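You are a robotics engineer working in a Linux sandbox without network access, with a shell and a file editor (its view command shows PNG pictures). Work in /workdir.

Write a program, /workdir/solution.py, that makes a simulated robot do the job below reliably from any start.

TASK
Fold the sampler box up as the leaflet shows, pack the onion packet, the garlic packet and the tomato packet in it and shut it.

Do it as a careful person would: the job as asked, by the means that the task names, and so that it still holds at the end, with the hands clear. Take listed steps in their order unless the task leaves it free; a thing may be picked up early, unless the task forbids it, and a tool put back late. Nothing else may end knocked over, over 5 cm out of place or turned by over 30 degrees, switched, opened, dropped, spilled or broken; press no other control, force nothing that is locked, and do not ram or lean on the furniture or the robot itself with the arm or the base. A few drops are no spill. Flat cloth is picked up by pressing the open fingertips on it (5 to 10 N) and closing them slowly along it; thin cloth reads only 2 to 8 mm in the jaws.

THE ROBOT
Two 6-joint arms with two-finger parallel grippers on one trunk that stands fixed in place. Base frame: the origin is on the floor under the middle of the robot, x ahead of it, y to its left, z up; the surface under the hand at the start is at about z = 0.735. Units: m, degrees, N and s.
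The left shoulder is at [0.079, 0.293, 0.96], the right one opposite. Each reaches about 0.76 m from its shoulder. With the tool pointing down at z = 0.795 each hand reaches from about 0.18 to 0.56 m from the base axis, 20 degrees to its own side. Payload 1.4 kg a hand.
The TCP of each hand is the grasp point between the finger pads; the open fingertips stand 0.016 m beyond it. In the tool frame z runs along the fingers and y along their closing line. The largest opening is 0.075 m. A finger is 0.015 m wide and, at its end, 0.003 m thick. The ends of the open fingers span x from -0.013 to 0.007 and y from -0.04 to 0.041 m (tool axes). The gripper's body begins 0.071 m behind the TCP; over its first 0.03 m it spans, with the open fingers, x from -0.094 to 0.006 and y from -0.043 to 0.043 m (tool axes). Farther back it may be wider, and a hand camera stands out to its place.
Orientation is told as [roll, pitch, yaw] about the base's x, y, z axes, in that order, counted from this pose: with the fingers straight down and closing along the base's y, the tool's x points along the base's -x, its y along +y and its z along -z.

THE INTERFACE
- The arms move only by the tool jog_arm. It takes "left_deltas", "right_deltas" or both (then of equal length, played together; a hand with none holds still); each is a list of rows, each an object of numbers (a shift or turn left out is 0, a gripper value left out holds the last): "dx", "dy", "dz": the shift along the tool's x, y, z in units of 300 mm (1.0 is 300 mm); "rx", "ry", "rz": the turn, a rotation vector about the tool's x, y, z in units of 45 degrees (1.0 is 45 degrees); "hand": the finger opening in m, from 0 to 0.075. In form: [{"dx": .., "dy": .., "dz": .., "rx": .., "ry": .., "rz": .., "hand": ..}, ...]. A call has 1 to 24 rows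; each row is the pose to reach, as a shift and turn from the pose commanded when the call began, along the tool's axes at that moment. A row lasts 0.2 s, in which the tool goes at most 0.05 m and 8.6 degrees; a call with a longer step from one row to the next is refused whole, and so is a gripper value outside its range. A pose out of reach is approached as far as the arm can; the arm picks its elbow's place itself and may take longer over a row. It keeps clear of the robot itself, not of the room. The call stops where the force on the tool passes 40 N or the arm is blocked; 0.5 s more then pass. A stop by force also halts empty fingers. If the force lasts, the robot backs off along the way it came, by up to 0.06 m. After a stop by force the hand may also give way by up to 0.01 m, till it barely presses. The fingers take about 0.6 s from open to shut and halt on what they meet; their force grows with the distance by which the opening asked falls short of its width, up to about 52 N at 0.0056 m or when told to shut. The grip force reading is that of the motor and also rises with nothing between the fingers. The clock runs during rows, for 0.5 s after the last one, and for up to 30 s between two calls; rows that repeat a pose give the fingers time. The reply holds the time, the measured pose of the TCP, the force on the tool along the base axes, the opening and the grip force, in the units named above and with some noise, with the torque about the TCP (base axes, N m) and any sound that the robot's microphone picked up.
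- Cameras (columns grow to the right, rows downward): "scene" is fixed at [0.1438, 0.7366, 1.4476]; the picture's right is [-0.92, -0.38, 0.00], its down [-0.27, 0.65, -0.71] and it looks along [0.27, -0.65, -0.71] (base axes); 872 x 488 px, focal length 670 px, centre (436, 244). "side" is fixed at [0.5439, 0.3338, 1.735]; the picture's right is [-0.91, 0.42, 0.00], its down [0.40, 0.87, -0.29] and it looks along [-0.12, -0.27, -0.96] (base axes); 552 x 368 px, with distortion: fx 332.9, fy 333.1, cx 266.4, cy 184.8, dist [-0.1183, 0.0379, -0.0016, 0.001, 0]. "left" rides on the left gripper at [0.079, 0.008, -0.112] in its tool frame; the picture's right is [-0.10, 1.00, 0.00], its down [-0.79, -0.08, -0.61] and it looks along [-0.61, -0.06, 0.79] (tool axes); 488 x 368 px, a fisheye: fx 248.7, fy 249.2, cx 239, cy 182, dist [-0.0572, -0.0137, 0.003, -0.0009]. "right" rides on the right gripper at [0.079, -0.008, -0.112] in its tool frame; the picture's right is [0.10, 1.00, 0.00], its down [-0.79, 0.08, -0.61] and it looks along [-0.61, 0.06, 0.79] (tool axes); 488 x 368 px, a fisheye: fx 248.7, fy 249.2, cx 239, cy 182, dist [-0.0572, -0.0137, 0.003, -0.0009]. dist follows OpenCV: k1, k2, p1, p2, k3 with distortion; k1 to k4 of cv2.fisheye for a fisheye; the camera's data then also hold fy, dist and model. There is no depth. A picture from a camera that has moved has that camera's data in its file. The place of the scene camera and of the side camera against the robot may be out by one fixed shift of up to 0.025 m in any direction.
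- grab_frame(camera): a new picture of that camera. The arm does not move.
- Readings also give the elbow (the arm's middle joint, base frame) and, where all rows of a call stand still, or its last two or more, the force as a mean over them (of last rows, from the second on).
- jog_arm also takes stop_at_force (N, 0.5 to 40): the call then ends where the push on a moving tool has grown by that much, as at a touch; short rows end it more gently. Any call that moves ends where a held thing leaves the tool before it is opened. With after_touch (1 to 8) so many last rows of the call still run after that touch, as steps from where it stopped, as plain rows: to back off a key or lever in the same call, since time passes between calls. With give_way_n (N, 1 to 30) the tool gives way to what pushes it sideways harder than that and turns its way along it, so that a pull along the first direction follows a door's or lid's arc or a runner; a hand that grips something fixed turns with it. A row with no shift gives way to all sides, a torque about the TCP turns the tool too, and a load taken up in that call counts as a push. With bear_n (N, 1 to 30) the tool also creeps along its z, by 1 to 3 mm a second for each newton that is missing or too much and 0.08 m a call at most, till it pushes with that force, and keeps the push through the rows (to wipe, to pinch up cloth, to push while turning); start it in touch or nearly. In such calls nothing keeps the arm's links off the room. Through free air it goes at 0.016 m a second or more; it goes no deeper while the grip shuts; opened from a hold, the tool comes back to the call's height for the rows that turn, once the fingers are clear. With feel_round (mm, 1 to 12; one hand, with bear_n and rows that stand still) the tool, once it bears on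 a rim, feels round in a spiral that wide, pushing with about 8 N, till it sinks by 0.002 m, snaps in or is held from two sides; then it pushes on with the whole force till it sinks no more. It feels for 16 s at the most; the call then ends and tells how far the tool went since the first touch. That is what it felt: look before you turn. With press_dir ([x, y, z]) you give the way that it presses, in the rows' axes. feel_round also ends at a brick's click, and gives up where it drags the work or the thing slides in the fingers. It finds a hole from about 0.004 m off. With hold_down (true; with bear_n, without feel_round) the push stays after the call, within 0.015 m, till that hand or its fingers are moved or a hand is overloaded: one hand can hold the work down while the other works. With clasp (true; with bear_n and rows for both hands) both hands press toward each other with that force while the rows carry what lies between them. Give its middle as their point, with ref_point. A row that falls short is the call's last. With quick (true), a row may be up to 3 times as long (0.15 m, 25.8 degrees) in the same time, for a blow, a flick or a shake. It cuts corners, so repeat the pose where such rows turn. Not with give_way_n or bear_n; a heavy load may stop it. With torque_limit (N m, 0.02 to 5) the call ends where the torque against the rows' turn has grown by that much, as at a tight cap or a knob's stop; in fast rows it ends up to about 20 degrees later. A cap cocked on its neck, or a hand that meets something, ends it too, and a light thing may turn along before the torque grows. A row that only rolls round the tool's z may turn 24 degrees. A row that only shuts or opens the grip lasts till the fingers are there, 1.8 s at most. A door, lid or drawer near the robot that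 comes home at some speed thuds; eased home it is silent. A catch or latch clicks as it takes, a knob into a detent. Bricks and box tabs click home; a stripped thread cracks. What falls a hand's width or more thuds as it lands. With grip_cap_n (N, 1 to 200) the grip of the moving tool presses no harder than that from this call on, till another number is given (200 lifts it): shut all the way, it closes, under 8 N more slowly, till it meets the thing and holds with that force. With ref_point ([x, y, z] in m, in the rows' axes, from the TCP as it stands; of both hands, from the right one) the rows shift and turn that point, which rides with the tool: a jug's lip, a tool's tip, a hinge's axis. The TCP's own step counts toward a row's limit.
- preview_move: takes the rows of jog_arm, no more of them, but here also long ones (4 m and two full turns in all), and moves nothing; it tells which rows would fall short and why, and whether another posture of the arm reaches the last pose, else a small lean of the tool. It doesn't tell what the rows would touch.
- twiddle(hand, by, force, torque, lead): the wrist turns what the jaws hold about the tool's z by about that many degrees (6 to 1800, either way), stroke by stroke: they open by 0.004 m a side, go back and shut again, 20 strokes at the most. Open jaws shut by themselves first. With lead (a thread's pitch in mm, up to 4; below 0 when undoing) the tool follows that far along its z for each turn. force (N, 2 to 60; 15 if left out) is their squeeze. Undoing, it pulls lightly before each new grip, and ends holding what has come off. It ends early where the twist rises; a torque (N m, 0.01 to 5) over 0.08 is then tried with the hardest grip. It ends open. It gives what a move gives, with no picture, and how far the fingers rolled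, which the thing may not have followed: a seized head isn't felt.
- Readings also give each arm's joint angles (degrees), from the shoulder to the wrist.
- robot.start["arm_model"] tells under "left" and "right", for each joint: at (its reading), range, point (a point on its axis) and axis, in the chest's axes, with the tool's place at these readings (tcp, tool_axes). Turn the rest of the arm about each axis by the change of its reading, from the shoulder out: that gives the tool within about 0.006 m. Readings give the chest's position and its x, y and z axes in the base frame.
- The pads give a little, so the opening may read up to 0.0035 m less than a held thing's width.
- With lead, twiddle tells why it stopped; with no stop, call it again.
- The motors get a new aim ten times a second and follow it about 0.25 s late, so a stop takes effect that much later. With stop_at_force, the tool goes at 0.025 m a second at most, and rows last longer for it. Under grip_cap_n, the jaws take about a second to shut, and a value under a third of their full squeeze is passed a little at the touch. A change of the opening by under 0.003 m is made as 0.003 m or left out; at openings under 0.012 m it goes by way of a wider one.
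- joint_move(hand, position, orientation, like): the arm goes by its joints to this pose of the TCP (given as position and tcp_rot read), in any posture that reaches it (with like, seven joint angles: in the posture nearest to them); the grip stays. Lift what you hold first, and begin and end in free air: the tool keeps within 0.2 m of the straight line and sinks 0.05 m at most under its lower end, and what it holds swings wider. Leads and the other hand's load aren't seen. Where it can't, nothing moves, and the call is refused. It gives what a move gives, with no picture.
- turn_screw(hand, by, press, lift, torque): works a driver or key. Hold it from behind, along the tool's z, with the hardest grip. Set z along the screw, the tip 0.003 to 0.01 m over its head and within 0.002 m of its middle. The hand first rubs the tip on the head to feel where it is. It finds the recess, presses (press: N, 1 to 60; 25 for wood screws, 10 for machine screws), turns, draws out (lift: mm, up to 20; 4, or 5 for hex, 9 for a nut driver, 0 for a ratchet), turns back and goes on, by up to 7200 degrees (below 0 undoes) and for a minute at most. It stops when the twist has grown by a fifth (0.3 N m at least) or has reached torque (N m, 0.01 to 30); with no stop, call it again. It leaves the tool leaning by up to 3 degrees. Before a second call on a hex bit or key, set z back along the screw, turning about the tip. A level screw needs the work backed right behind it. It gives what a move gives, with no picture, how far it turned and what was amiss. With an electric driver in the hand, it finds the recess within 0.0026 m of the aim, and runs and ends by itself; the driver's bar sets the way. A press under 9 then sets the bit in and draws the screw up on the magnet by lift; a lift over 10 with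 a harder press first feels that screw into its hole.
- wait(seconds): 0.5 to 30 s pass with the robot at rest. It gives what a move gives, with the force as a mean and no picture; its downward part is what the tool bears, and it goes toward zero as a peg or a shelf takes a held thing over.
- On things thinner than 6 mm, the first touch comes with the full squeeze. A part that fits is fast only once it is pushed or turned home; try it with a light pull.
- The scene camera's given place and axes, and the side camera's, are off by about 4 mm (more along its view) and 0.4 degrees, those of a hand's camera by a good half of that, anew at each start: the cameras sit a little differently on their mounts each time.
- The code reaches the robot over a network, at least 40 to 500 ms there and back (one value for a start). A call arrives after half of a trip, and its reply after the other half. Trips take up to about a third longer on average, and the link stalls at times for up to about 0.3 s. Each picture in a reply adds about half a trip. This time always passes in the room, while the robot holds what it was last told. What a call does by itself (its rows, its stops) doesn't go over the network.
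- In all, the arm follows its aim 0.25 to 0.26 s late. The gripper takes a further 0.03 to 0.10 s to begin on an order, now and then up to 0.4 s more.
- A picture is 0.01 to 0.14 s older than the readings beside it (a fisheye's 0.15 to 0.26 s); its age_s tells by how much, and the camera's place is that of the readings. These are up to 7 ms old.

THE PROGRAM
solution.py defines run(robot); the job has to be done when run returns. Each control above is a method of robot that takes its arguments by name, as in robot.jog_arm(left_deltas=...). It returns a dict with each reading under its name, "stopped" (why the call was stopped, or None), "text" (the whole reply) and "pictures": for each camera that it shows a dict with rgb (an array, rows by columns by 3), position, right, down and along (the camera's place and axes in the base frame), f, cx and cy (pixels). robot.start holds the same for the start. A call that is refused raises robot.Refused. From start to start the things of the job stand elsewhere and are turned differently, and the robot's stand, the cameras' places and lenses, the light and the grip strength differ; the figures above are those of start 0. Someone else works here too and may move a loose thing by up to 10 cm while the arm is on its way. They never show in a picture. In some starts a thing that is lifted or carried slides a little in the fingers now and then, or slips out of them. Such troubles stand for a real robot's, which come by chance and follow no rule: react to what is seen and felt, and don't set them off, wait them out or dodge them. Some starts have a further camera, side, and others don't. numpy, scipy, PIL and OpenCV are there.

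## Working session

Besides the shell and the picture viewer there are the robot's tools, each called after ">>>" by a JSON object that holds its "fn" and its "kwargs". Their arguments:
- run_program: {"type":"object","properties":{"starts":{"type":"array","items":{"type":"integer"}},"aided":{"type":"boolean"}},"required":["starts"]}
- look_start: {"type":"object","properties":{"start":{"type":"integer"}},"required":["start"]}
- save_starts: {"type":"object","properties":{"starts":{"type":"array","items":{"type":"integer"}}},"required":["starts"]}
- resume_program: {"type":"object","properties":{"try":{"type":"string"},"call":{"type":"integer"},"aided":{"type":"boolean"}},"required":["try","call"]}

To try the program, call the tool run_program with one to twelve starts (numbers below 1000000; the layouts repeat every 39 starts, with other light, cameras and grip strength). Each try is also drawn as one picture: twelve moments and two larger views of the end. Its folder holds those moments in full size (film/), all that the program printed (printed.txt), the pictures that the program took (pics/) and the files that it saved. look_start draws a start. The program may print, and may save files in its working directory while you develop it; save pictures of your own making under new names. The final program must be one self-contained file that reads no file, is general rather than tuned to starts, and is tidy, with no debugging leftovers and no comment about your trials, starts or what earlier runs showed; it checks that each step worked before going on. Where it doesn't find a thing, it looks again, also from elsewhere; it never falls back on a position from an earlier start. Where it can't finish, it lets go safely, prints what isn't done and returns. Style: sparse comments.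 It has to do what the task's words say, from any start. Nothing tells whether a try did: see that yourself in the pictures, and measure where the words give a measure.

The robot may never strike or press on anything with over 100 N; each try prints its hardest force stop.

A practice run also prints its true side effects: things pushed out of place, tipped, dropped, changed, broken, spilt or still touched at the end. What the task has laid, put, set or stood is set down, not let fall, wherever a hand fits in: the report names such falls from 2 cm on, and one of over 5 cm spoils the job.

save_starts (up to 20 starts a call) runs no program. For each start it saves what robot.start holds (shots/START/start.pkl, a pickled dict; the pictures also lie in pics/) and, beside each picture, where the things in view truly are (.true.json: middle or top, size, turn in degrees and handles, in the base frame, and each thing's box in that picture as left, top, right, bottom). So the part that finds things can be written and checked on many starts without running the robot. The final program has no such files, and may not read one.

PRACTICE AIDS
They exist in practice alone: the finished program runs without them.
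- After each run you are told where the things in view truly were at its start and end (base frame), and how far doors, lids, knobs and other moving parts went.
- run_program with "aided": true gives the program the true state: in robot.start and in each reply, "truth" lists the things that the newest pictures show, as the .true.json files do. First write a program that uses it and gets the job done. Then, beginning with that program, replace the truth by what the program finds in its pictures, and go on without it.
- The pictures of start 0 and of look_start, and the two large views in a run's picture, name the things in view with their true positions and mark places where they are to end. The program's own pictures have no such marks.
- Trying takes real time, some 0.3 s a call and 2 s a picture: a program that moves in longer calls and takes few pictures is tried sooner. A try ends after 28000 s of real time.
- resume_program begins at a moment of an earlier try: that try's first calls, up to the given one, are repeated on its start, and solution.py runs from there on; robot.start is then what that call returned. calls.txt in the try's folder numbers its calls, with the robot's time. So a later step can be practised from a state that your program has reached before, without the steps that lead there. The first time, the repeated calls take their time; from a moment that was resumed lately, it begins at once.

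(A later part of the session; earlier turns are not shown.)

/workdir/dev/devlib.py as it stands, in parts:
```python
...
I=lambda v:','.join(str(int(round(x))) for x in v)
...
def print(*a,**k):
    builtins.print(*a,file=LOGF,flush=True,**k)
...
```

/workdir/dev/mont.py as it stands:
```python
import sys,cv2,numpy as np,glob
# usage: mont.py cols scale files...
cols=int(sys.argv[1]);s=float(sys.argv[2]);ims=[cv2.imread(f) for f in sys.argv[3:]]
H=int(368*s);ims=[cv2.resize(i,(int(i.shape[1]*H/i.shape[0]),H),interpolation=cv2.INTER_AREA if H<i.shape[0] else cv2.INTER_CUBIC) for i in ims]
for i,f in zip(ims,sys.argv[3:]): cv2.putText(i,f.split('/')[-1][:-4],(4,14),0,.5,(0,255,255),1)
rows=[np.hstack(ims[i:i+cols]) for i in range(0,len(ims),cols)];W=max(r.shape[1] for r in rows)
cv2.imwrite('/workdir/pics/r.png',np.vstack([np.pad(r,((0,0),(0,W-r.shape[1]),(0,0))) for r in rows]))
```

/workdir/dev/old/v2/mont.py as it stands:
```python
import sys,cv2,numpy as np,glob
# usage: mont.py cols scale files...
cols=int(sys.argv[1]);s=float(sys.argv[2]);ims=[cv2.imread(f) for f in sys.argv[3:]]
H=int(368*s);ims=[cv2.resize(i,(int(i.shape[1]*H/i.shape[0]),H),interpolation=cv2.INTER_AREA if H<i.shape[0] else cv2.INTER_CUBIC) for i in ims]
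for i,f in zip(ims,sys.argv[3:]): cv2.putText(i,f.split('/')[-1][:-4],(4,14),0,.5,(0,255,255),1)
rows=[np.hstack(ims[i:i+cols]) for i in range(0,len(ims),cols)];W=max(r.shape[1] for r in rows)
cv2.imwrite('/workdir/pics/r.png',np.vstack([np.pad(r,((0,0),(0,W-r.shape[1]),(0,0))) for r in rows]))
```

```bash
cd /workdir/dev; python3 - <<'E'
import pickle,numpy as np
s,LOG,C,M=pickle.load(open('../runs/064_start0/log.pkl','rb'))
last=None
for e in LOG:
    T={t['name']:t for t in e['r'].get('truth',[])}
    if 385<e['r']['t']<425:
        b=T.get('sampler box',{});k=T.get('packet tray',{})
        print(e['r']['t'],b.get('centre'),b.get('yaw'),k.get('centre'),k.get('yaw'),np.round(e['arms']['left']['tool'][:3,3],3),np.round(e['arms']['right']['tool'][:3,3],3), e['r']['right_force'])
E
grep -n "^[0-9]" ../runs/064_start0/calls.txt | awk 'NR%40==0' | head -30 | cut -c1-100
```

```text
387.7 [0.393, 0.341, 0.737] -179.0 None None [0.477 0.468 0.767] [0.309 0.126 0.748] [-1.4, -3.9, 16.7]
389.3 [0.393, 0.341, 0.737] -179.0 None None [0.477 0.468 0.767] [0.309 0.126 0.748] [-1.0, -3.7, 17.5]
395.2 [0.39, 0.342, 0.737] -178.0 None None [0.422 0.411 0.766] [0.309 0.126 0.748] [-1.7, -2.9, 17.4]
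396.7 [0.389, 0.342, 0.737] -178.0 None None [0.423 0.41  0.766] [0.309 0.126 0.748] [-2.4, -3.2, 17.8]
398.3 [0.389, 0.342, 0.737] -178.0 None None [0.423 0.41  0.767] [0.309 0.126 0.748] [-1.6, -2.2, 17.9]
401.0 [0.39, 0.342, 0.737] -178.0 None None [0.427 0.421 0.773] [0.313 0.128 0.752] [0.2, 0.0, 3.4]
402.4 [0.39, 0.342, 0.737] -178.0 None None [0.428 0.42  0.773] [0.313 0.128 0.753] [0.0, 0.8, 2.2]
403.8 [0.39, 0.342, 0.737] -178.0 None None [0.427 0.419 0.811] [0.313 0.128 0.753] [0.8, 0.0, 2.9]
405.2 [0.39, 0.342, 0.737] -178.0 None None [0.425 0.419 0.849] [0.313 0.128 0.753] [0.2, 0.3, 2.2]
406.6 [0.39, 0.342, 0.737] -178.0 None None [0.423 0.418 0.886] [0.313 0.128 0.753] [0.5, 0.5, 1.2]
407.9 [0.39, 0.342, 0.737] -178.0 None None [0.423 0.418 0.886] [0.307 0.122 0.786] [3.4, 4.7, -1.8]
409.3 [0.39, 0.342, 0.737] -178.0 None None [0.423 0.418 0.886] [0.301 0.118 0.82 ] [0.3, -1.6, -3.0]
410.7 [0.39, 0.342, 0.737] -178.0 None None [0.423 0.418 0.886] [0.297 0.113 0.855] [1.3, -1.7, -3.1]
412.1 [0.39, 0.342, 0.737] -178.0 None None [0.423 0.418 0.887] [0.293 0.108 0.889] [1.4, -0.9, -3.4]
417.6 [0.39, 0.342, 0.737] -178.0 [0.294, -0.105, 0.74] -53.0 [0.328 0.343 0.964] [ 0.345 -0.277  0.961] [5.5, 0.9, 1.7]
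419.3 [0.39, 0.342, 0.737] -178.0 None None [0.301 0.328 0.975] [ 0.301 -0.33   0.973] [4.9, -0.3, 1.6]
420.1 [0.39, 0.342, 0.737] -178.0 None None [0.299 0.328 0.979] [ 0.301 -0.33   0.973] [5.1, -0.2, 1.0]
421.0 [0.39, 0.342, 0.737] -178.0 None None [0.299 0.328 0.98 ] [ 0.3   -0.33   0.978] [-2.0, 0.4, -2.9]
40:40 69.1 s jog_arm
80:80 124.6 s grab_frame
120:120 177.6 s grab_frame
160:160 245.0 s wait
200:200 315.8 s wait
240:240 380.7 s jog_arm
280:280 448.4 s grab_frame
320:320 514.7 s grab_frame
360:360 563.5 s grab_frame
400:400 614.9 s grab_frame
440:440 682.7 s jog_arm
480:480 743.6 s jog_arm
520:520 796.4 s jog_arm
560:560 858.0 s jog_arm
600:600 908.4 s jog_arm
640:640 966.1 s jog_arm
680:680 1024.0 s grab_frame
720:720 1085.5 s grab_frame
760:760 1146.9 s jog_arm
800:800 1212.9 s jog_arm
840:840 1280.8 s jog_arm
880:880 1353.1 s jog_arm
920:920 1422.7 s jog_arm
960:960 1481.5 s jog_arm
1000:1000 1547.0 s jog_arm
```

```bash
cd /workdir/dev; python3 - <<'E'
import pickle,numpy as np
s,LOG,C,M=pickle.load(open('../runs/064_start0/log.pkl','rb'))
last=None
for e in LOG:
    T={t['name']:t for t in e['r'].get('truth',[])}
    if 'packet tray' in T and e['r']['t']<430: last=e['r']['t'] if T['packet tray']['yaw']==-69 else last
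print(last)
for e in LOG:
    T={t['name']:t for t in e['r'].get('truth',[])}
    if last-3<e['r']['t']<388:
        b=T.get('sampler box',{});k=T.get('packet tray',{})
        print(e['r']['t'],b.get('centre'),b.get('yaw'),k.get('centre'),np.round(e['arms']['right']['tool'][:3,3],3), e['r']['right_force'])
E
```

```text
148.0
145.3 [0.286, 0.197, 0.736] -93.0 [0.36, -0.085, 0.74] [ 0.302 -0.331  0.976] [-1.8, -0.2, -0.1]
148.0 [0.286, 0.197, 0.736] -93.0 [0.36, -0.085, 0.74] [ 0.302 -0.331  0.976] [-1.9, 0.6, -0.2]
152.6 [0.286, 0.197, 0.736] -93.0 None [ 0.302 -0.331  0.976] [-1.1, 0.3, -0.9]
154.4 [0.286, 0.197, 0.736] -93.0 None [ 0.302 -0.331  0.976] [-1.3, 0.6, -0.2]
157.0 [0.286, 0.197, 0.736] -93.0 None [ 0.302 -0.331  0.976] [-2.5, 0.7, -0.2]
159.4 [0.285, 0.201, 0.736] -94.0 None [ 0.302 -0.331  0.976] [-2.2, -0.8, -0.2]
162.2 [0.286, 0.198, 0.736] -94.0 None [ 0.302 -0.331  0.976] [-1.4, 0.5, -0.1]
164.6 [0.286, 0.197, 0.736] -94.0 None [ 0.302 -0.331  0.976] [-2.3, 0.3, -1.2]
165.7 [0.286, 0.197, 0.736] -94.0 None [ 0.302 -0.331  0.976] [-1.1, 0.9, -0.4]
170.9 [0.286, 0.197, 0.736] -94.0 None [0.219 0.153 0.895] [-2.3, -8.9, -0.9]
177.2 [0.286, 0.197, 0.736] -94.0 None [ 0.3   -0.329  0.975] [5.2, 0.5, 1.8]
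179.2 [0.286, 0.197, 0.736] -94.0 None [ 0.299 -0.329  0.975] [4.5, -0.3, 1.3]
181.8 [0.285, 0.197, 0.736] -94.0 None [ 0.299 -0.329  0.975] [5.6, 0.3, 2.9]
185.4 [0.285, 0.193, 0.736] -94.0 None [ 0.299 -0.329  0.975] [5.6, 0.4, 1.8]
188.4 [0.285, 0.193, 0.737] -94.0 None [ 0.298 -0.329  0.975] [5.5, 0.0, 1.2]
189.6 [0.285, 0.193, 0.737] -94.0 None [ 0.298 -0.329  0.975] [4.3, 0.4, 1.6]
194.7 [0.285, 0.193, 0.737] -94.0 None [0.218 0.151 0.896] [-2.1, -8.9, -1.7]
201.1 [0.285, 0.193, 0.737] -94.0 None [ 0.3   -0.329  0.975] [5.8, 0.3, 1.7]
202.8 [0.285, 0.193, 0.737] -94.0 None [ 0.299 -0.329  0.975] [5.5, 0.9, 1.1]
205.4 [0.285, 0.193, 0.736] -94.0 None [ 0.299 -0.329  0.975] [4.8, -0.1, 1.4]
209.0 [0.285, 0.195, 0.736] -94.0 None [ 0.299 -0.329  0.975] [5.6, 0.3, 0.8]
212.0 [0.285, 0.195, 0.736] -94.0 None [ 0.299 -0.329  0.975] [4.8, -0.2, 0.9]
215.5 [0.285, 0.195, 0.736] -94.0 None [ 0.298 -0.329  0.975] [4.0, 0.0, 2.0]
219.1 [0.285, 0.195, 0.736] -94.0 None [ 0.298 -0.329  0.975] [4.1, 0.4, 0.5]
220.3 [0.285, 0.195, 0.736] -94.0 None [ 0.298 -0.329  0.975] [3.9, 1.7, 1.4]
225.4 [0.285, 0.195, 0.736] -94.0 None [0.219 0.146 0.896] [-3.1, -8.0, -1.1]
231.5 [0.285, 0.195, 0.736] -94.0 None [ 0.299 -0.329  0.975] [5.5, 0.2, 1.5]
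233.2 [0.285, 0.195, 0.736] -94.0 None [ 0.298 -0.329  0.975] [3.6, 0.2, 0.8]
235.8 [0.285, 0.195, 0.736] -94.0 None [ 0.298 -0.329  0.975] [3.6, 0.0, 1.1]
238.6 [0.286, 0.196, 0.736] -94.0 None [ 0.298 -0.33   0.975] [3.2, 0.9, 0.5]
241.4 [0.286, 0.196, 0.736] -94.0 None [ 0.298 -0.33   0.975] [3.6, -0.2, 1.2]
245.0 [0.286, 0.196, 0.736] -94.0 None [ 0.298 -0.33   0.975] [3.6, -0.4, 1.7]
247.4 [0.286, 0.196, 0.736] -94.0 None [ 0.298 -0.33   0.975] [3.1, 0.3, 1.6]
248.6 [0.286, 0.196, 0.736] -94.0 None [ 0.297 -0.33   0.975] [3.9, 0.2, 1.3]
253.7 [0.286, 0.196, 0.736] -94.0 None [0.218 0.133 0.896] [-2.1, -7.1, -1.3]
268.9 [0.286, 0.196, 0.736] -94.0 None [ 0.299 -0.329  0.976] [5.1, 0.3, 1.7]
270.6 [0.286, 0.196, 0.736] -94.0 None [ 0.298 -0.329  0.976] [5.5, -1.1, 1.6]
272.2 [0.286, 0.196, 0.736] -94.0 None [ 0.298 -0.329  0.976] [5.4, -0.3, 1.6]
275.3 [0.285, 0.194, 0.737] -94.0 None [ 0.298 -0.329  0.975] [5.6, -0.1, 1.9]
276.9 [0.285, 0.194, 0.736] -94.0 None [ 0.297 -0.329  0.976] [5.0, 0.6, 1.5]
282.3 [0.385, 0.32, 0.738] -166.0 None [ 0.297 -0.33   0.975] [4.4, 0.1, 1.7]
283.8 [0.392, 0.341, 0.738] -179.0 None [ 0.297 -0.33   0.975] [4.0, 0.3, 1.6]
285.8 [0.392, 0.341, 0.736] -179.0 None [ 0.297 -0.33   0.976] [3.9, -0.2, 2.0]
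287.0 [0.392, 0.341, 0.736] -179.0 None [ 0.297 -0.33   0.976] [5.1, -0.1, 1.3]
291.9 [0.392, 0.341, 0.736] -179.0 None [0.29  0.172 0.897] [-3.4, -10.1, -1.8]
297.9 [0.392, 0.341, 0.736] -179.0 None [0.321 0.134 0.817] [-7.0, -9.6, 0.3]
299.7 [0.392, 0.341, 0.736] -179.0 None [0.319 0.138 0.768] [-0.9, -1.1, 2.1]
302.1 [0.392, 0.341, 0.737] -179.0 None [0.316 0.133 0.747] [1.2, 1.4, 16.6]
303.7 [0.392, 0.341, 0.737] -179.0 None [0.316 0.133 0.747] [0.9, 0.4, 16.0]
306.5 [0.393, 0.341, 0.737] -179.0 None [0.316 0.132 0.747] [1.2, 0.4, 15.8]
308.0 [0.393, 0.341, 0.737] -179.0 None [0.316 0.133 0.747] [0.9, 0.1, 15.3]
313.5 [0.393, 0.341, 0.737] -179.0 None [0.316 0.133 0.747] [1.1, 0.2, 15.1]
314.2 [0.393, 0.341, 0.737] -179.0 None [0.316 0.133 0.747] [0.6, 0.5, 15.7]
315.8 [0.393, 0.341, 0.737] -179.0 None [0.316 0.133 0.747] [1.0, 1.5, 15.3]
318.6 [0.393, 0.341, 0.737] -179.0 None [0.316 0.133 0.747] [1.1, 0.6, 15.3]
320.6 [0.393, 0.341, 0.737] -179.0 None [0.316 0.133 0.747] [2.4, 0.8, 16.3]
322.6 [0.393, 0.341, 0.737] -179.0 None [0.322 0.138 0.813] [-0.8, -2.1, -2.9]
328.3 [0.393, 0.341, 0.737] -179.0 None [0.226 0.214 0.896] [3.4, 10.9, 2.0]
329.1 [0.393, 0.341, 0.737] -179.0 None [0.226 0.214 0.896] [4.6, 10.8, 1.6]
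337.5 [0.393, 0.341, 0.737] -179.0 None [0.384 0.127 0.817] [-5.9, -4.6, 0.9]
340.9 [0.393, 0.341, 0.737] -179.0 None [0.384 0.127 0.817] [-5.2, -5.6, 0.3]
342.7 [0.393, 0.341, 0.737] -179.0 None [0.383 0.126 0.765] [-2.9, -2.3, 1.8]
345.1 [0.393, 0.341, 0.737] -179.0 None [0.381 0.123 0.745] [4.3, 4.5, 15.1]
346.7 [0.393, 0.341, 0.737] -179.0 None [0.38  0.123 0.745] [3.7, 3.9, 15.5]
349.7 [0.393, 0.341, 0.737] -179.0 None [0.381 0.123 0.745] [3.2, 3.4, 15.5]
351.3 [0.393, 0.341, 0.737] -179.0 None [0.381 0.123 0.746] [3.3, 3.5, 14.5]
356.7 [0.393, 0.341, 0.737] -179.0 None [0.381 0.123 0.745] [2.8, 3.3, 15.9]
357.5 [0.393, 0.341, 0.738] -179.0 None [0.381 0.123 0.745] [3.3, 4.8, 15.1]
359.1 [0.393, 0.341, 0.738] -179.0 None [0.381 0.123 0.745] [4.5, 3.5, 15.4]
361.8 [0.393, 0.341, 0.738] -179.0 None [0.381 0.123 0.745] [2.9, 3.3, 15.1]
364.0 [0.393, 0.341, 0.737] -179.0 None [0.381 0.123 0.745] [2.6, 3.0, 15.5]
366.0 [0.393, 0.341, 0.737] -179.0 None [0.387 0.128 0.814] [-1.3, -0.6, -2.8]
371.9 [0.393, 0.341, 0.737] -179.0 None [0.223 0.152 0.893] [3.3, 7.4, 0.7]
372.6 [0.393, 0.341, 0.737] -179.0 None [0.223 0.152 0.892] [3.3, 7.2, 0.4]
378.9 [0.393, 0.341, 0.737] -179.0 None [0.319 0.126 0.815] [-0.4, 0.0, 3.1]
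380.7 [0.393, 0.341, 0.737] -179.0 None [0.317 0.131 0.766] [1.2, -0.5, 2.9]
383.1 [0.393, 0.341, 0.737] -179.0 None [0.309 0.126 0.748] [-1.9, -3.8, 18.2]
384.7 [0.393, 0.341, 0.737] -179.0 None [0.308 0.126 0.748] [-2.7, -3.5, 16.9]
387.7 [0.393, 0.341, 0.737] -179.0 None [0.309 0.126 0.748] [-1.4, -3.9, 16.7]
```

```bash
cd /workdir/dev; cat > pk.py <<'E'
import sys,glob,os,pickle
# pk.py RUN name t... -> files nearest after the times
d=sys.argv[1];C=pickle.load(open(d+'/log.pkl','rb'))[2];fs=[f for f in sorted(glob.glob(d+'/pics/*.png')) if not os.path.basename(f).startswith('000_')]
for t in sys.argv[3:]:
    print(min([(abs(c['t']-float(t)),f) for f,c in zip(fs,C) if c['name']==sys.argv[2]])[1])
E
python3 mont.py 3 1 $(python3 pk.py ../runs/064_start0 side 148 227 255 293 330 420)
```

```text
(no output)
```

View /workdir/pics/r.png

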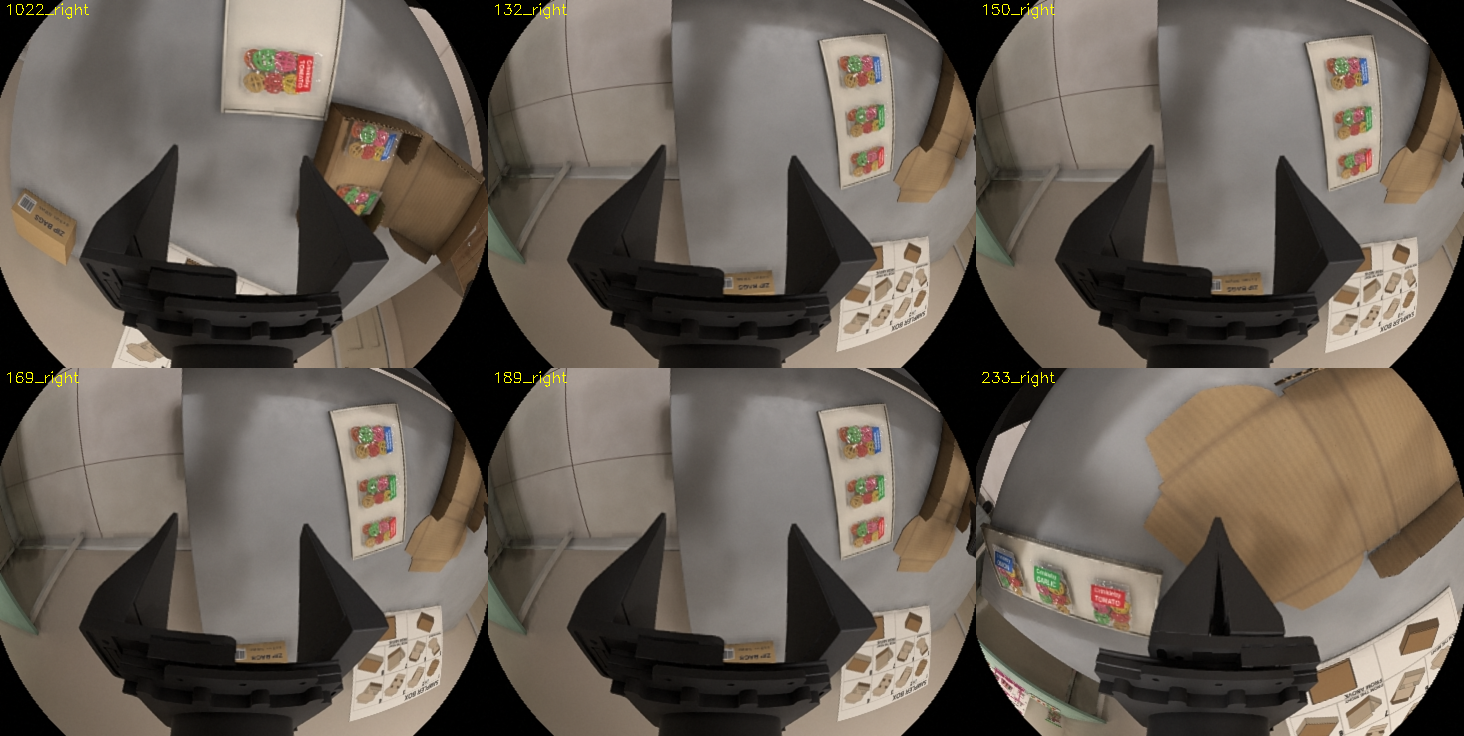

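```bash
cd /workdir/dev; sed -i "s|sorted(glob.glob(d+'/pics/\*.png'))|sorted(glob.glob(d+'/pics/*.png'),key=lambda f:int(os.path.basename(f).split('_')[0]))|" pk.py off.py; python3 mont.py 3 1 $(python3 pk.py ../runs/064_start0 side 148 227 255 293 330 420)
```

```text
(no output)
```

View /workdir/pics/r.png

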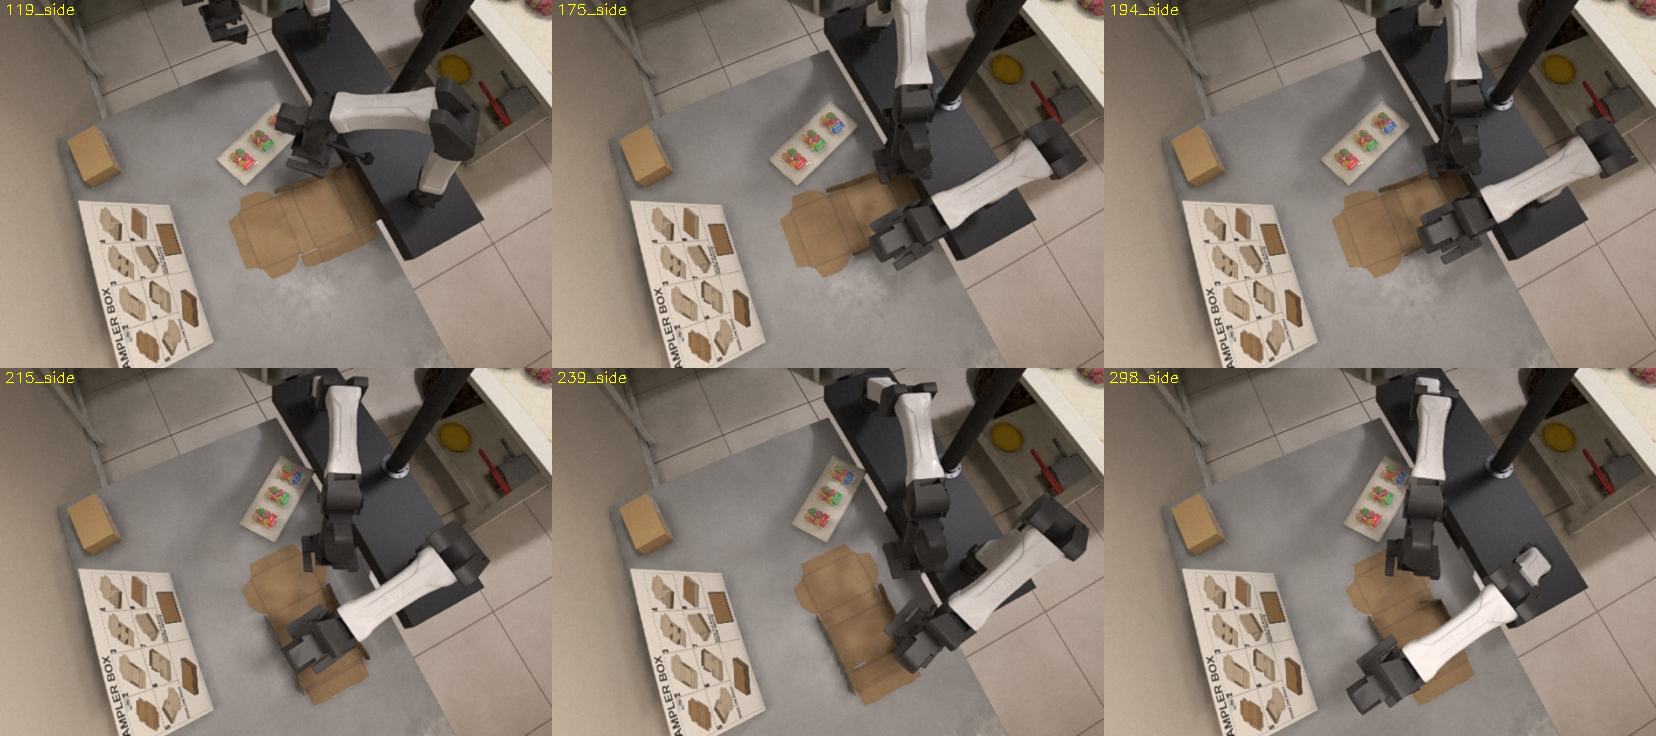

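```bash
cd /workdir/dev; cat > tl.py <<'E'
import pickle,sys,numpy as np
from scipy.spatial.transform import Rotation as R
s,LOG,C=pickle.load(open(sys.argv[1]+'/log.pkl','rb'))[:3]
SH={'left side':'LS','right side':'RS','left back ear':'LB','right back ear':'RB','left front ear':'LF','right front ear':'RF','front wall':'F','wall top':'T','inner wall':'I','back wall':'B','lid':'L','left lid wing':'LW','right lid wing':'RW','lid flap':'P'}
t0,t1=float(sys.argv[2]),float(sys.argv[3]);show=sys.argv[4].split(',') if len(sys.argv)>4 else [];TT={};I=lambda v:','.join(str(int(round(x))) for x in v)
off=np.array([float(x) for x in sys.argv[5].split(',')]+[0])/1e3 if len(sys.argv)>5 else 0
for e in LOG:
    r=e['r'];T={t['name']:t for t in r.get('truth',[])};TT.update(T);b=TT.get('sampler box')
    if t0<=r['t']<=t1:
        Rb=R.from_euler('z',b['yaw'],degrees=True).as_matrix();o=[]
        for h,a in e['arms'].items():
            tip=lambda T:T[:3,3]+T[:3,2]*.016
            o.append('| %s %s j%.0f e%s F%s'%(h[0],I((tip(a['tool'])-off-[*b['centre'][:2],.735])@Rb*1e3),r[h+'_opening']*1e3,I((tip(a['tool'])-tip(a['goal']))@Rb*1e3),I(np.array(r[h+'_force'])@Rb)))
        print(r['t'],I(np.array(b['centre'])*1e3),round(b['yaw']),round(b['tilt']),*['%s%.0f%s'%(v,TT['sampler box '+k]['now'],'?'*('sampler box '+k not in T)) for k,v in SH.items() if v in show and 'sampler box '+k in TT],*o,*[l for l in r['text'].splitlines() if 'heard' in l])
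E
echo 2a; python3 tl.py ../runs/064_start2 870 905 F,T,I 3,-4; echo 2b; python3 tl.py ../runs/064_start2 978 1015 F,T,I 2,-4;  echo 26a; python3 tl.py ../runs/064_start26 751 785 F,T,I 6,1; echo 4ok; python3 tl.py ../runs/064_start4 681 712 F,T,I 3,0;  echo 0ok; python3 tl.py ../runs/064_start0 843 875 F,T,I -12,3
```

```text
2a
870.9 348,152,736 2 0 F38 T34 I1 | l -33,42,63 j0 e-2,0,-2 F5,-1,-2 | r -7,-150,118 j50 e-4,3,-8 F-6,-4,1
874.8 348,152,736 2 0 F38 T34 I1 | l -35,40,14 j0 e-6,0,-3 F0,0,4 | r -5,-152,73 j50 e-5,3,-9 F0,1,2
877.8 348,152,736 2 0 F38 T34 I1 | l -34,43,6 j0 e-5,2,1 F-4,1,23 | r -4,-151,73 j50 e-3,3,-8 F0,2,3
879.7 348,152,736 2 0 F38 T34 I1 | l -33,43,6 j0 e-5,2,1 F-2,1,23 | r -3,-154,40 j50 e-3,1,-2 F0,2,3
884.3 348,152,736 2 0 F94 T63 I5 | l -34,42,6 j0 e-5,2,1 F-3,1,24 | r 0,-68,59 j50 e0,-8,6 F-4,-11,7
886.7 348,152,736 2 0 F93 T70 I8 | l -34,43,5 j0 e-5,2,0 F-3,1,24 | r 0,-67,56 j46 e-1,-7,27 F-4,-8,18
888.0 348,152,736 2 0 F92 T73 I8 | l -34,43,5 j0 e-5,2,0 F-2,1,24 | r -1,-68,54 j46 e-1,-7,24 F-3,-6,22
889.4 348,152,736 2 0 F92 T75 I8 | l -34,43,5 j0 e-5,2,0 F-3,0,24 | r -1,-68,53 j46 e-1,-8,24 F-3,-7,21
890.8 348,152,736 2 0 F92 T76 I8 | l -34,43,5 j0 e-5,2,0 F-2,1,23 | r -1,-68,53 j46 e-1,-8,24 F-2,-6,22
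892.2 348,152,736 2 0 F91 T88 I8 | l -34,43,5 j0 e-5,2,0 F-3,2,24 | r -1,-68,48 j46 e-1,-8,19 F-1,-4,20
894.2 348,152,736 2 0 F91 T89 I8 | l -33,43,5 j0 e-4,3,0 F-3,-1,24 | r 0,-64,46 j34 e0,-3,37 F-4,-6,26
895.5 348,152,736 2 0 F91 T89 I8 | l -33,43,5 j0 e-4,3,0 F-3,1,24 | r 0,-63,46 j34 e0,-3,37 F-4,-5,26
896.9 348,152,736 2 0 F91 T89 I8 | l -33,43,5 j0 e-4,3,0 F-3,0,24 | r 0,-63,46 j34 e0,-3,37 F-3,-5,26
898.3 348,152,736 2 0 F91 T89 I8 | l -33,43,5 j0 e-4,3,0 F-2,0,24 | r 0,-63,46 j34 e0,-3,37 F-4,-5,26
899.6 348,152,736 2 0 F91 T89 I8 | l -33,43,5 j0 e-4,3,0 F-3,0,24 | r 0,-64,46 j34 e0,-3,37 F-3,-4,26
902.2 348,152,736 2 0 F90 T89 I9 | l -33,43,5 j0 e-5,3,1 F-1,1,24 | r 1,-57,49 j25 e1,0,40 F-6,-11,15
904.1 348,152,736 2 0 F90 T90 I9 | l -33,43,5 j0 e-4,3,1 F-2,0,23 | r 2,-57,49 j25 e1,0,40 F-5,-11,15
2b
978.0 345,133,737 1 0 F50 T45 I2 | l -31,41,63 j0 e-1,1,-2 F5,0,-2 | r -19,-132,138 j50 e-2,3,-6 F-7,-4,-2
981.7 345,133,737 1 0 F50 T45 I2 | l -32,39,15 j0 e-3,1,-2 F1,1,3 | r -19,-133,93 j50 e-3,4,-6 F-2,2,3
984.8 345,133,736 1 0 F50 T45 I2 | l -29,41,5 j0 e0,3,0 F-2,2,26 | r -19,-133,93 j50 e-2,5,-6 F0,0,3
986.8 345,133,736 1 0 F50 T45 I2 | l -29,40,5 j0 e0,2,0 F-2,2,26 | r -17,-137,58 j50 e-1,1,-1 F1,1,2
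990.8 345,133,736 1 0 F91 T70 I9 | l -29,40,5 j0 e0,2,0 F-2,2,26 | r -15,-66,55 j50 e0,-5,2 F-4,-11,5
993.3 345,133,736 1 0 F90 T98 I45 | l -29,41,5 j0 e0,3,0 F-2,2,26 | r -18,-66,24 j45 e-2,-3,-5 F-4,-5,6
995.3 345,132,736 1 0 F90 T97 I59 | l -29,42,5 j0 e0,3,0 F-3,2,25 | r -18,-63,5 j34 e-2,-2,-5 F-4,-4,8
997.7 345,132,736 1 0 F90 T97 I60 | l -29,41,5 j0 e0,2,0 F1,1,24 | r -18,-58,7 j27 e-3,0,-3 F-7,-9,0
999.8 345,132,736 1 0 F90 T97 I60 | l -30,41,5 j0 e0,2,0 F0,1,25 | r -18,-58,7 j27 e-3,0,-3 F-7,-9,0
1001.4 345,132,736 1 0 F89 T88 I74 | l -29,41,5 j0 e0,2,0 F-1,2,25 | r -15,-61,7 j22 e0,6,-3 F4,8,2
1002.9 345,132,736 1 0 F89 T76 I94 | l -29,41,5 j0 e0,2,0 F-3,1,26 | r -15,-63,7 j17 e0,4,-3 F5,7,1
1004.3 345,132,736 1 0 F90 T70 I110 | l -29,41,5 j0 e0,2,0 F-2,1,25 | r -16,-67,7 j9 e0,0,-3 F7,8,2
1006.2 345,132,736 1 0 F90 T70 I110 | l -29,41,5 j0 e0,2,0 F-2,2,24 | r -16,-67,7 j9 e0,0,-3 F7,8,1
1008.6 345,132,736 1 0 F90 T70 I110 | l -29,41,5 j0 e0,2,1 F-2,2,25 | r -16,-67,7 j9 e0,0,-3 F1,1,0
1011.1 345,132,736 1 0 F90 T70 I109 | l -29,41,6 j0 e0,2,1 F-2,3,25 | r -14,-67,51 j30 e1,0,-10 F-1,0,-4
1013.3 345,132,737 1 0 F52 T50 I62 | l -26,38,66 j0 e3,-1,1 F1,1,-3 | r -15,-68,83 j30 e0,-2,-12 F-1,-1,-3
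26a
751.0 305,81,737 180 0 F43 T26 I-0 | l 17,-153,127 j50 e1,1,0 F-5,1,0 | r 30,40,64 j0 e0,0,-1 F5,3,1
754.0 305,81,737 180 0 F43 T26 I-0 | l 20,-152,81 j50 e2,1,-1 F0,0,3 | r 34,43,16 j0 e3,2,-1 F0,0,2
756.9 305,81,736 180 0 F43 T26 I-0 | l 19,-152,80 j50 e2,1,-2 F-1,1,2 | r 34,48,2 j0 e3,7,-3 F3,3,25
758.7 305,81,736 180 0 F5 T71 I5 | l 21,-153,45 j50 e3,1,3 F0,0,6 | r 34,48,2 j0 e3,7,-3 F3,3,24
763.1 305,81,736 180 0 F84 T76 I8 | l 17,-50,56 j50 e0,8,3 F4,-2,5 | r 36,47,2 j0 e4,6,-3 F3,5,24
765.4 305,81,736 180 0 F76 T92 I16 | l 17,-59,46 j44 e1,1,16 F2,-1,21 | r 35,48,2 j0 e3,7,-3 F3,3,24
766.6 305,81,736 180 0 F76 T91 I18 | l 17,-59,45 j44 e1,0,16 F1,-1,24 | r 35,48,2 j0 e3,7,-3 F3,4,24
767.9 305,81,736 180 0 F76 T91 I18 | l 17,-59,45 j44 e1,0,16 F1,0,24 | r 35,48,2 j0 e3,7,-3 F4,4,25
769.2 305,81,736 180 0 F76 T90 I18 | l 17,-60,45 j44 e1,0,16 F1,-1,24 | r 35,48,2 j0 e3,7,-3 F4,4,25
770.4 305,81,736 180 0 F76 T90 I19 | l 17,-60,45 j44 e0,0,16 F0,-2,25 | r 35,48,2 j0 e3,7,-3 F4,3,24
772.3 305,81,736 180 0 F76 T84 I29 | l 21,-67,41 j35 e4,-7,31 F0,2,39 | r 35,49,1 j0 e3,8,-4 F4,3,24
773.5 305,81,736 180 0 F76 T84 I29 | l 21,-67,41 j35 e4,-7,31 F-1,2,39 | r 34,49,2 j0 e3,8,-3 F3,3,24
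774.8 305,81,736 180 0 F76 T84 I29 | l 21,-67,41 j35 e4,-8,31 F0,2,41 | r 34,49,2 j0 e3,8,-3 F4,3,26
776.1 305,81,736 180 0 F76 T84 I29 | l 21,-67,41 j35 e4,-8,31 F-1,2,40 | r 34,49,2 j0 e3,8,-3 F4,2,26
777.4 305,81,736 180 0 F76 T84 I30 | l 21,-67,41 j35 e4,-8,31 F0,1,40 | r 34,49,2 j0 e3,8,-3 F4,3,25
779.7 305,81,736 180 0 F76 T83 I31 | l 17,-62,45 j35 e0,-6,36 F1,-5,28 | r 35,47,2 j0 e4,6,-3 F4,4,25
781.5 305,81,736 180 0 F76 T83 I31 | l 17,-62,45 j35 e1,-7,36 F1,-5,28 | r 35,47,2 j0 e4,6,-3 F3,5,25
783.0 305,81,736 180 0 F77 T79 I38 | l 17,-67,45 j26 e0,-3,36 F0,-1,27 | r 35,47,2 j0 e4,6,-3 F2,4,24
784.3 305,81,736 180 0 F77 T78 I38 | l 17,-67,45 j24 e0,-3,36 F-1,-1,27 | r 35,47,2 j0 e4,6,-3 F2,4,24
4ok
681.6 406,126,737 -55 0 F43 T36 I0 | l 5,39,65 j0 e0,1,0 F1,0,3 | r 12,-145,125 j50 e5,4,-11 F-3,6,0
683.8 406,126,737 -55 0 F43 T36 I0 | l 0,39,17 j0 e1,0,1 F1,0,2 | r 7,-143,81 j50 e8,4,-10 F1,0,2
686.5 406,126,736 -55 0 F43 T36 I0 | l -4,41,-1 j0 e-3,2,-5 F-1,-2,20 | r 6,-142,81 j50 e7,6,-10 F0,1,2
688.2 406,126,736 -55 0 F43 T36 I0 | l -4,41,-1 j0 e-3,2,-5 F0,-2,20 | r 1,-149,45 j50 e2,-2,-6 F0,1,4
692.1 406,126,736 -55 0 F91 T75 I10 | l -5,40,-1 j0 e-3,1,-6 F1,0,20 | r 3,-62,53 j50 e4,-1,1 F1,-9,5
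694.1 406,126,736 -55 0 F90 T98 I51 | l -5,41,-1 j0 e-3,2,-6 F-1,-5,22 | r 5,-65,14 j45 e7,-3,-15 F1,-6,4
695.8 406,126,736 -55 0 F90 T97 I59 | l -4,41,-1 j0 e-3,2,-5 F1,-1,20 | r 5,-65,5 j35 e6,-3,-5 F1,-7,8
697.9 406,126,736 -55 0 F90 T97 I60 | l -5,41,-1 j0 e-3,2,-6 F1,2,20 | r 6,-58,6 j27 e7,0,-3 F3,-12,0
699.5 406,126,736 -55 0 F90 T96 I61 | l -4,41,-1 j0 e-3,2,-6 F1,0,20 | r 6,-58,6 j27 e7,-1,-3 F3,-12,0
700.9 406,126,736 -55 0 F89 T88 I74 | l -4,40,-1 j0 e-3,1,-6 F1,1,20 | r 2,-60,7 j23 e4,6,-2 F0,6,3
702.1 406,126,736 -55 0 F89 T77 I90 | l -4,40,-1 j0 e-3,1,-6 F2,2,20 | r 2,-62,7 j19 e3,4,-2 F1,6,2
703.2 406,126,736 -55 0 F90 T70 I110 | l -5,41,-1 j0 e-3,2,-5 F1,2,21 | r 3,-67,7 j9 e4,0,-2 F0,3,2
704.8 406,126,736 -55 0 F90 T70 I110 | l -5,41,-1 j0 e-3,2,-5 F0,2,20 | r 3,-67,7 j9 e4,-1,-3 F2,0,0
706.9 406,126,736 -55 0 F90 T73 I108 | l -4,41,-1 j0 e-3,2,-5 F1,1,20 | r 3,-67,7 j9 e4,-1,-3 F3,-4,2
709.0 406,126,736 -55 0 F90 T76 I103 | l -4,40,-1 j0 e-3,1,-5 F2,2,20 | r -1,-63,50 j30 e0,4,-11 F1,0,-2
710.8 406,126,736 -55 0 F90 T76 I103 | l 1,42,66 j0 e2,3,1 F-1,-1,-3 | r -3,-65,81 j30 e-2,2,-15 F0,0,-4
0ok
843.9 357,165,737 -1 0 F33 T36 I-1 | l -31,40,63 j0 e-1,0,-1 F0,-1,4 | r -15,-155,130 j50 e0,0,3 F1,2,2
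845.9 357,165,737 -1 0 F33 T36 I-1 | l -32,39,16 j0 e-1,0,-1 F1,0,2 | r -17,-156,81 j50 e-2,0,-1 F1,0,2
848.5 357,165,736 -1 0 F33 T36 I-1 | l -36,41,1 j0 e-5,2,-4 F1,0,19 | r -17,-156,81 j50 e-2,0,-1 F0,0,4
850.1 357,165,736 -1 0 F33 T36 I-1 | l -36,41,1 j0 e-5,2,-4 F1,-1,20 | r -17,-155,43 j50 e-1,0,1 F1,0,3
854.1 357,165,736 -1 0 F85 T81 I8 | l -36,41,1 j0 e-5,2,-4 F1,-1,19 | r -14,-60,50 j50 e2,0,-3 F-4,-8,4
856.3 357,165,736 -1 0 F88 T98 I50 | l -36,42,1 j0 e-5,2,-4 F0,-1,20 | r -17,-68,19 j44 e-1,-7,-10 F-2,-4,5
858.0 357,165,736 -1 0 F89 T96 I62 | l -37,42,1 j0 e-5,2,-4 F1,-1,20 | r -18,-65,0 j34 e-2,-4,-9 F1,3,6
860.0 357,165,737 -1 0 F89 T96 I63 | l -37,42,1 j0 e-5,2,-4 F1,-1,20 | r -17,-59,2 j26 e-1,-1,-7 F-5,-8,-1
861.6 357,165,737 -1 0 F89 T96 I63 | l -37,42,1 j0 e-5,2,-4 F0,-1,20 | r -17,-59,2 j26 e-1,-1,-7 F-4,-8,-2
862.8 357,165,736 -1 0 F89 T80 I87 | l -37,41,1 j0 e-5,2,-4 F0,-2,20 | r -14,-61,3 j19 e2,5,-6 F3,7,-2
864.0 357,165,736 -1 0 F90 T71 I109 | l -37,41,1 j0 e-5,2,-4 F1,0,19 | r -14,-66,4 j9 e2,1,-5 F3,7,-2
865.0 357,165,736 -1 0 F90 T71 I109 | l -37,41,1 j0 e-5,2,-4 F1,0,20 | r -14,-66,4 j9 e2,0,-5 F3,5,-3
866.5 357,165,736 -1 0 F90 T71 I109 | l -37,41,1 j0 e-5,2,-4 F0,-1,20 | r -14,-66,4 j9 e2,0,-6 F3,6,-3
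868.5 357,165,736 -1 0 F90 T72 I108 | l -37,41,1 j0 e-5,2,-4 F0,-1,20 | r -14,-66,4 j9 e2,0,-6 F2,4,-2
870.5 357,165,736 -1 0 F90 T75 I103 | l -37,41,1 j0 e-5,2,-4 F1,-1,20 | r -15,-67,57 j30 e1,-1,-3 F0,-1,-2
872.3 357,165,736 -1 0 F90 T76 I103 | l -29,39,65 j0 e2,-1,0 F-1,0,-4 | r -15,-68,91 j30 e1,-2,-5 F0,1,-4
```

```bash
cd /workdir/dev; sed -i "s/o.append('| %s %s j%.0f e%s F%s'%(h\[0\],I((tip(a\['tool'\])-off-\[\*b\['centre'\]\[:2\],.735\])@Rb\*1e3),r\[h+'_opening'\]\*1e3,/o.append('| %s %s j%.1f g%.0f e%s F%s'%(h[0],I((tip(a['tool'])-off-[*b['centre'][:2],.735])@Rb*1e3),r[h+'_opening']*1e3,r[h+'_grip_force'],/" tl.py; echo 26b; python3 tl.py ../runs/064_start26 836 856 F,T,I,LF,RF,LS,RS 7,3 | cut -c1-110; echo 26c; python3 tl.py ../runs/064_start26 1122 1140 F,T,I,LF,RF,LS,RS 7,3| cut -c1-110; echo 2b; python3 tl.py ../runs/064_start2 1002 1014 F,T,I,LF,RF,LS,RS 2,-4;  for k in 14 28; do grep -A3 "hold.*,40," ../runs/064_start$k/log.txt | head -4; done; python3 - <<'E'
import pickle
s,LOG,C,M=pickle.load(open('../runs/064_start2/log.pkl','rb'))
print([t for t in LOG[600]['r']['truth'] if 'wall' in t['name']])
E
```

```text
26b
837.9 305,76,737 -180 0 LS90 RS90 LF90 RF90 F89 T93 I67 | l 14,-57,4 j24.5 g11 e-2,0,-5 F3,-3,-2 | r 33,47,2 j
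839.8 305,76,737 -180 0 LS90 RS90 LF90 RF90 F89 T93 I68 | l 14,-57,4 j24.1 g11 e-2,0,-5 F2,-3,-2 | r 33,47,2 j
841.1 305,76,737 -180 0 LS89 RS90 LF90 RF90 F89 T78 I90 | l 12,-61,5 j18.0 g17 e-4,5,-5 F-3,3,-5 | r 33,47,2 j
842.4 305,76,736 -180 0 LS89 RS90 LF90 RF90 F90 T69 I109 | l 12,-64,5 j10.1 g20 e-4,1,-5 F-3,4,-6 | r 33,47,2 
843.7 305,76,736 -179 0 LS88 RS90 LF90 RF90 F90 T71 I109 | l 11,-65,5 j8.6 g32 e-4,1,-5 F-3,4,-6 | r 33,46,2 j
845.7 305,76,736 -179 0 LS88 RS90 LF90 RF90 F90 T71 I109 | l 11,-65,5 j8.6 g32 e-4,1,-5 F-3,3,-5 | r 33,46,2 j
847.9 305,76,736 -179 0 LS88 RS90 LF90 RF90 F90 T71 I109 | l 12,-66,5 j9.0 g13 e-3,0,-5 F-2,3,-6 | r 34,46,2 j
850.2 305,76,736 -179 0 LS88 RS90 LF90 RF90 F90 T70 I109 | l 13,-66,60 j29.9 g0 e-3,0,0 F0,0,-3 | r 34,46,2 j0
852.3 305,76,736 -179 0 LS82 RS86 LF81 RF84 F51 T47 I63 | l 13,-67,95 j29.9 g0 e-3,-1,0 F0,1,-4 | r 28,37,66 j
26c
1122.6 337,125,736 -161 0 LS89 RS89 LF90 RF90 F89 T87 I76 | l 0,-68,2 j34.2 g2 e-1,-6,-7 F-1,3,5 | r 34,43,2 j
1124.8 337,126,737 -161 0 LS89 RS89 LF90 RF90 F89 T84 I81 | l 1,-61,3 j21.2 g8 e-1,-3,-6 F4,-3,-3 | r 34,42,3 
1126.7 337,126,737 -161 0 LS89 RS89 LF90 RF90 F89 T84 I81 | l 0,-61,3 j21.2 g8 e-1,-3,-6 F4,-3,-2 | r 34,42,3 
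1128.1 337,126,737 -161 0 LS88 RS89 LF90 RF90 F90 T70 I106 | l -2,-66,4 j11.5 g10 e-3,1,-5 F-3,5,-6 | r 34,42,
1129.4 337,126,736 -161 0 LS88 RS89 LF90 RF90 F90 T71 I110 | l -1,-67,4 j8.6 g34 e-2,-1,-6 F-2,5,-6 | r 35,42,
1130.6 337,126,736 -161 0 LS88 RS89 LF90 RF90 F90 T71 I110 | l -1,-67,4 j8.6 g34 e-2,-1,-6 F-3,4,-7 | r 35,42,
1132.5 337,126,736 -161 0 LS88 RS89 LF90 RF90 F90 T71 I110 | l -1,-67,4 j8.6 g35 e-3,0,-6 F-1,5,-7 | r 34,42,2
1134.7 337,126,736 -161 0 LS88 RS89 LF90 RF90 F90 T71 I110 | l -2,-67,4 j8.6 g34 e-3,0,-6 F-2,4,-7 | r 34,42,2
1137.0 337,126,736 -161 0 LS88 RS89 LF90 RF90 F90 T70 I109 | l -3,-67,62 j29.5 g0 e-4,0,2 F1,0,-3 | r 34,42,3 
1139.1 337,126,736 -161 0 LS82 RS86 LF81 RF84 F50 T47 I63 | l -2,-69,95 j29.5 g0 e-3,-2,-1 F1,0,-4 | r 29,37,6
2b
1002.9 345,132,736 1 0 LS90 RS89 LF90 RF90 F89 T76 I94 | l -29,41,5 j0.0 g46 e0,2,0 F-3,1,26 | r -15,-63,7 j17.2 g19 e0,4,-3 F5,7,1
1004.3 345,132,736 1 0 LS90 RS88 LF90 RF90 F90 T70 I110 | l -29,41,5 j0.0 g46 e0,2,0 F-2,1,25 | r -16,-67,7 j8.6 g34 e0,0,-3 F7,8,2
1006.2 345,132,736 1 0 LS90 RS88 LF90 RF90 F90 T70 I110 | l -29,41,5 j0.0 g46 e0,2,0 F-2,2,24 | r -16,-67,7 j8.6 g34 e0,0,-3 F7,8,1
1008.6 345,132,736 1 0 LS90 RS88 LF90 RF90 F90 T70 I110 | l -29,41,5 j0.0 g46 e0,2,1 F-2,2,25 | r -16,-67,7 j8.9 g14 e0,0,-3 F1,1,0
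1011.1 345,132,736 1 0 LS90 RS88 LF90 RF90 F90 T70 I109 | l -29,41,6 j0.0 g46 e0,2,1 F-2,3,25 | r -14,-67,51 j29.7 g0 e1,0,-10 F-1,0,-4
1013.3 345,132,737 1 0 LS85 RS84 LF84 RF82 F52 T50 I62 | l -26,38,66 j0.0 g46 e3,-1,1 F1,1,-3 | r -15,-68,83 j29.7 g0 e0,-2,-12 F-1,-1,-3
> inner wall right z 0,34,-94 x -100,0,0 hold -30,40,3 err 1,0,0 t 619.4 cpu 0.2
! the right hand missed its grip LS92 RS92 LB67 RB67 LF107 RF107 F91 T86 I16
  = LS78/81 RS81/81 F49/50 T43/40 I1/2 | off: LF68/80 RF69/80 | 383,225,-17 err -3,-1,-1 tilt 0 cpu 1.6
> left side left z 7,0,-100 x 0,-100,0 hold None err 3,-1,0 t 676.5 cpu 0.2
> inner wall left z 0,34,-94 x 100,0,0 hold 30,40,3 err 1,-3,1 t 787.2 cpu 0.2
  =  | off:  | 423,36,-163 err 0,1,1 tilt 0 cpu 0.6
> inner wall left z 0,0,-100 x 0,-100,0 hold None err 1,1,1 t 830.2 cpu 0.2
   jaw 0.0/0.0 e -1,0,2 F 1,1,7 x 0,0,0 lag 18 T81 I98 heard: click, clickTraceback (most recent call last):
  File "<stdin>", line 3, in <module>
IndexError: list index out of range
```

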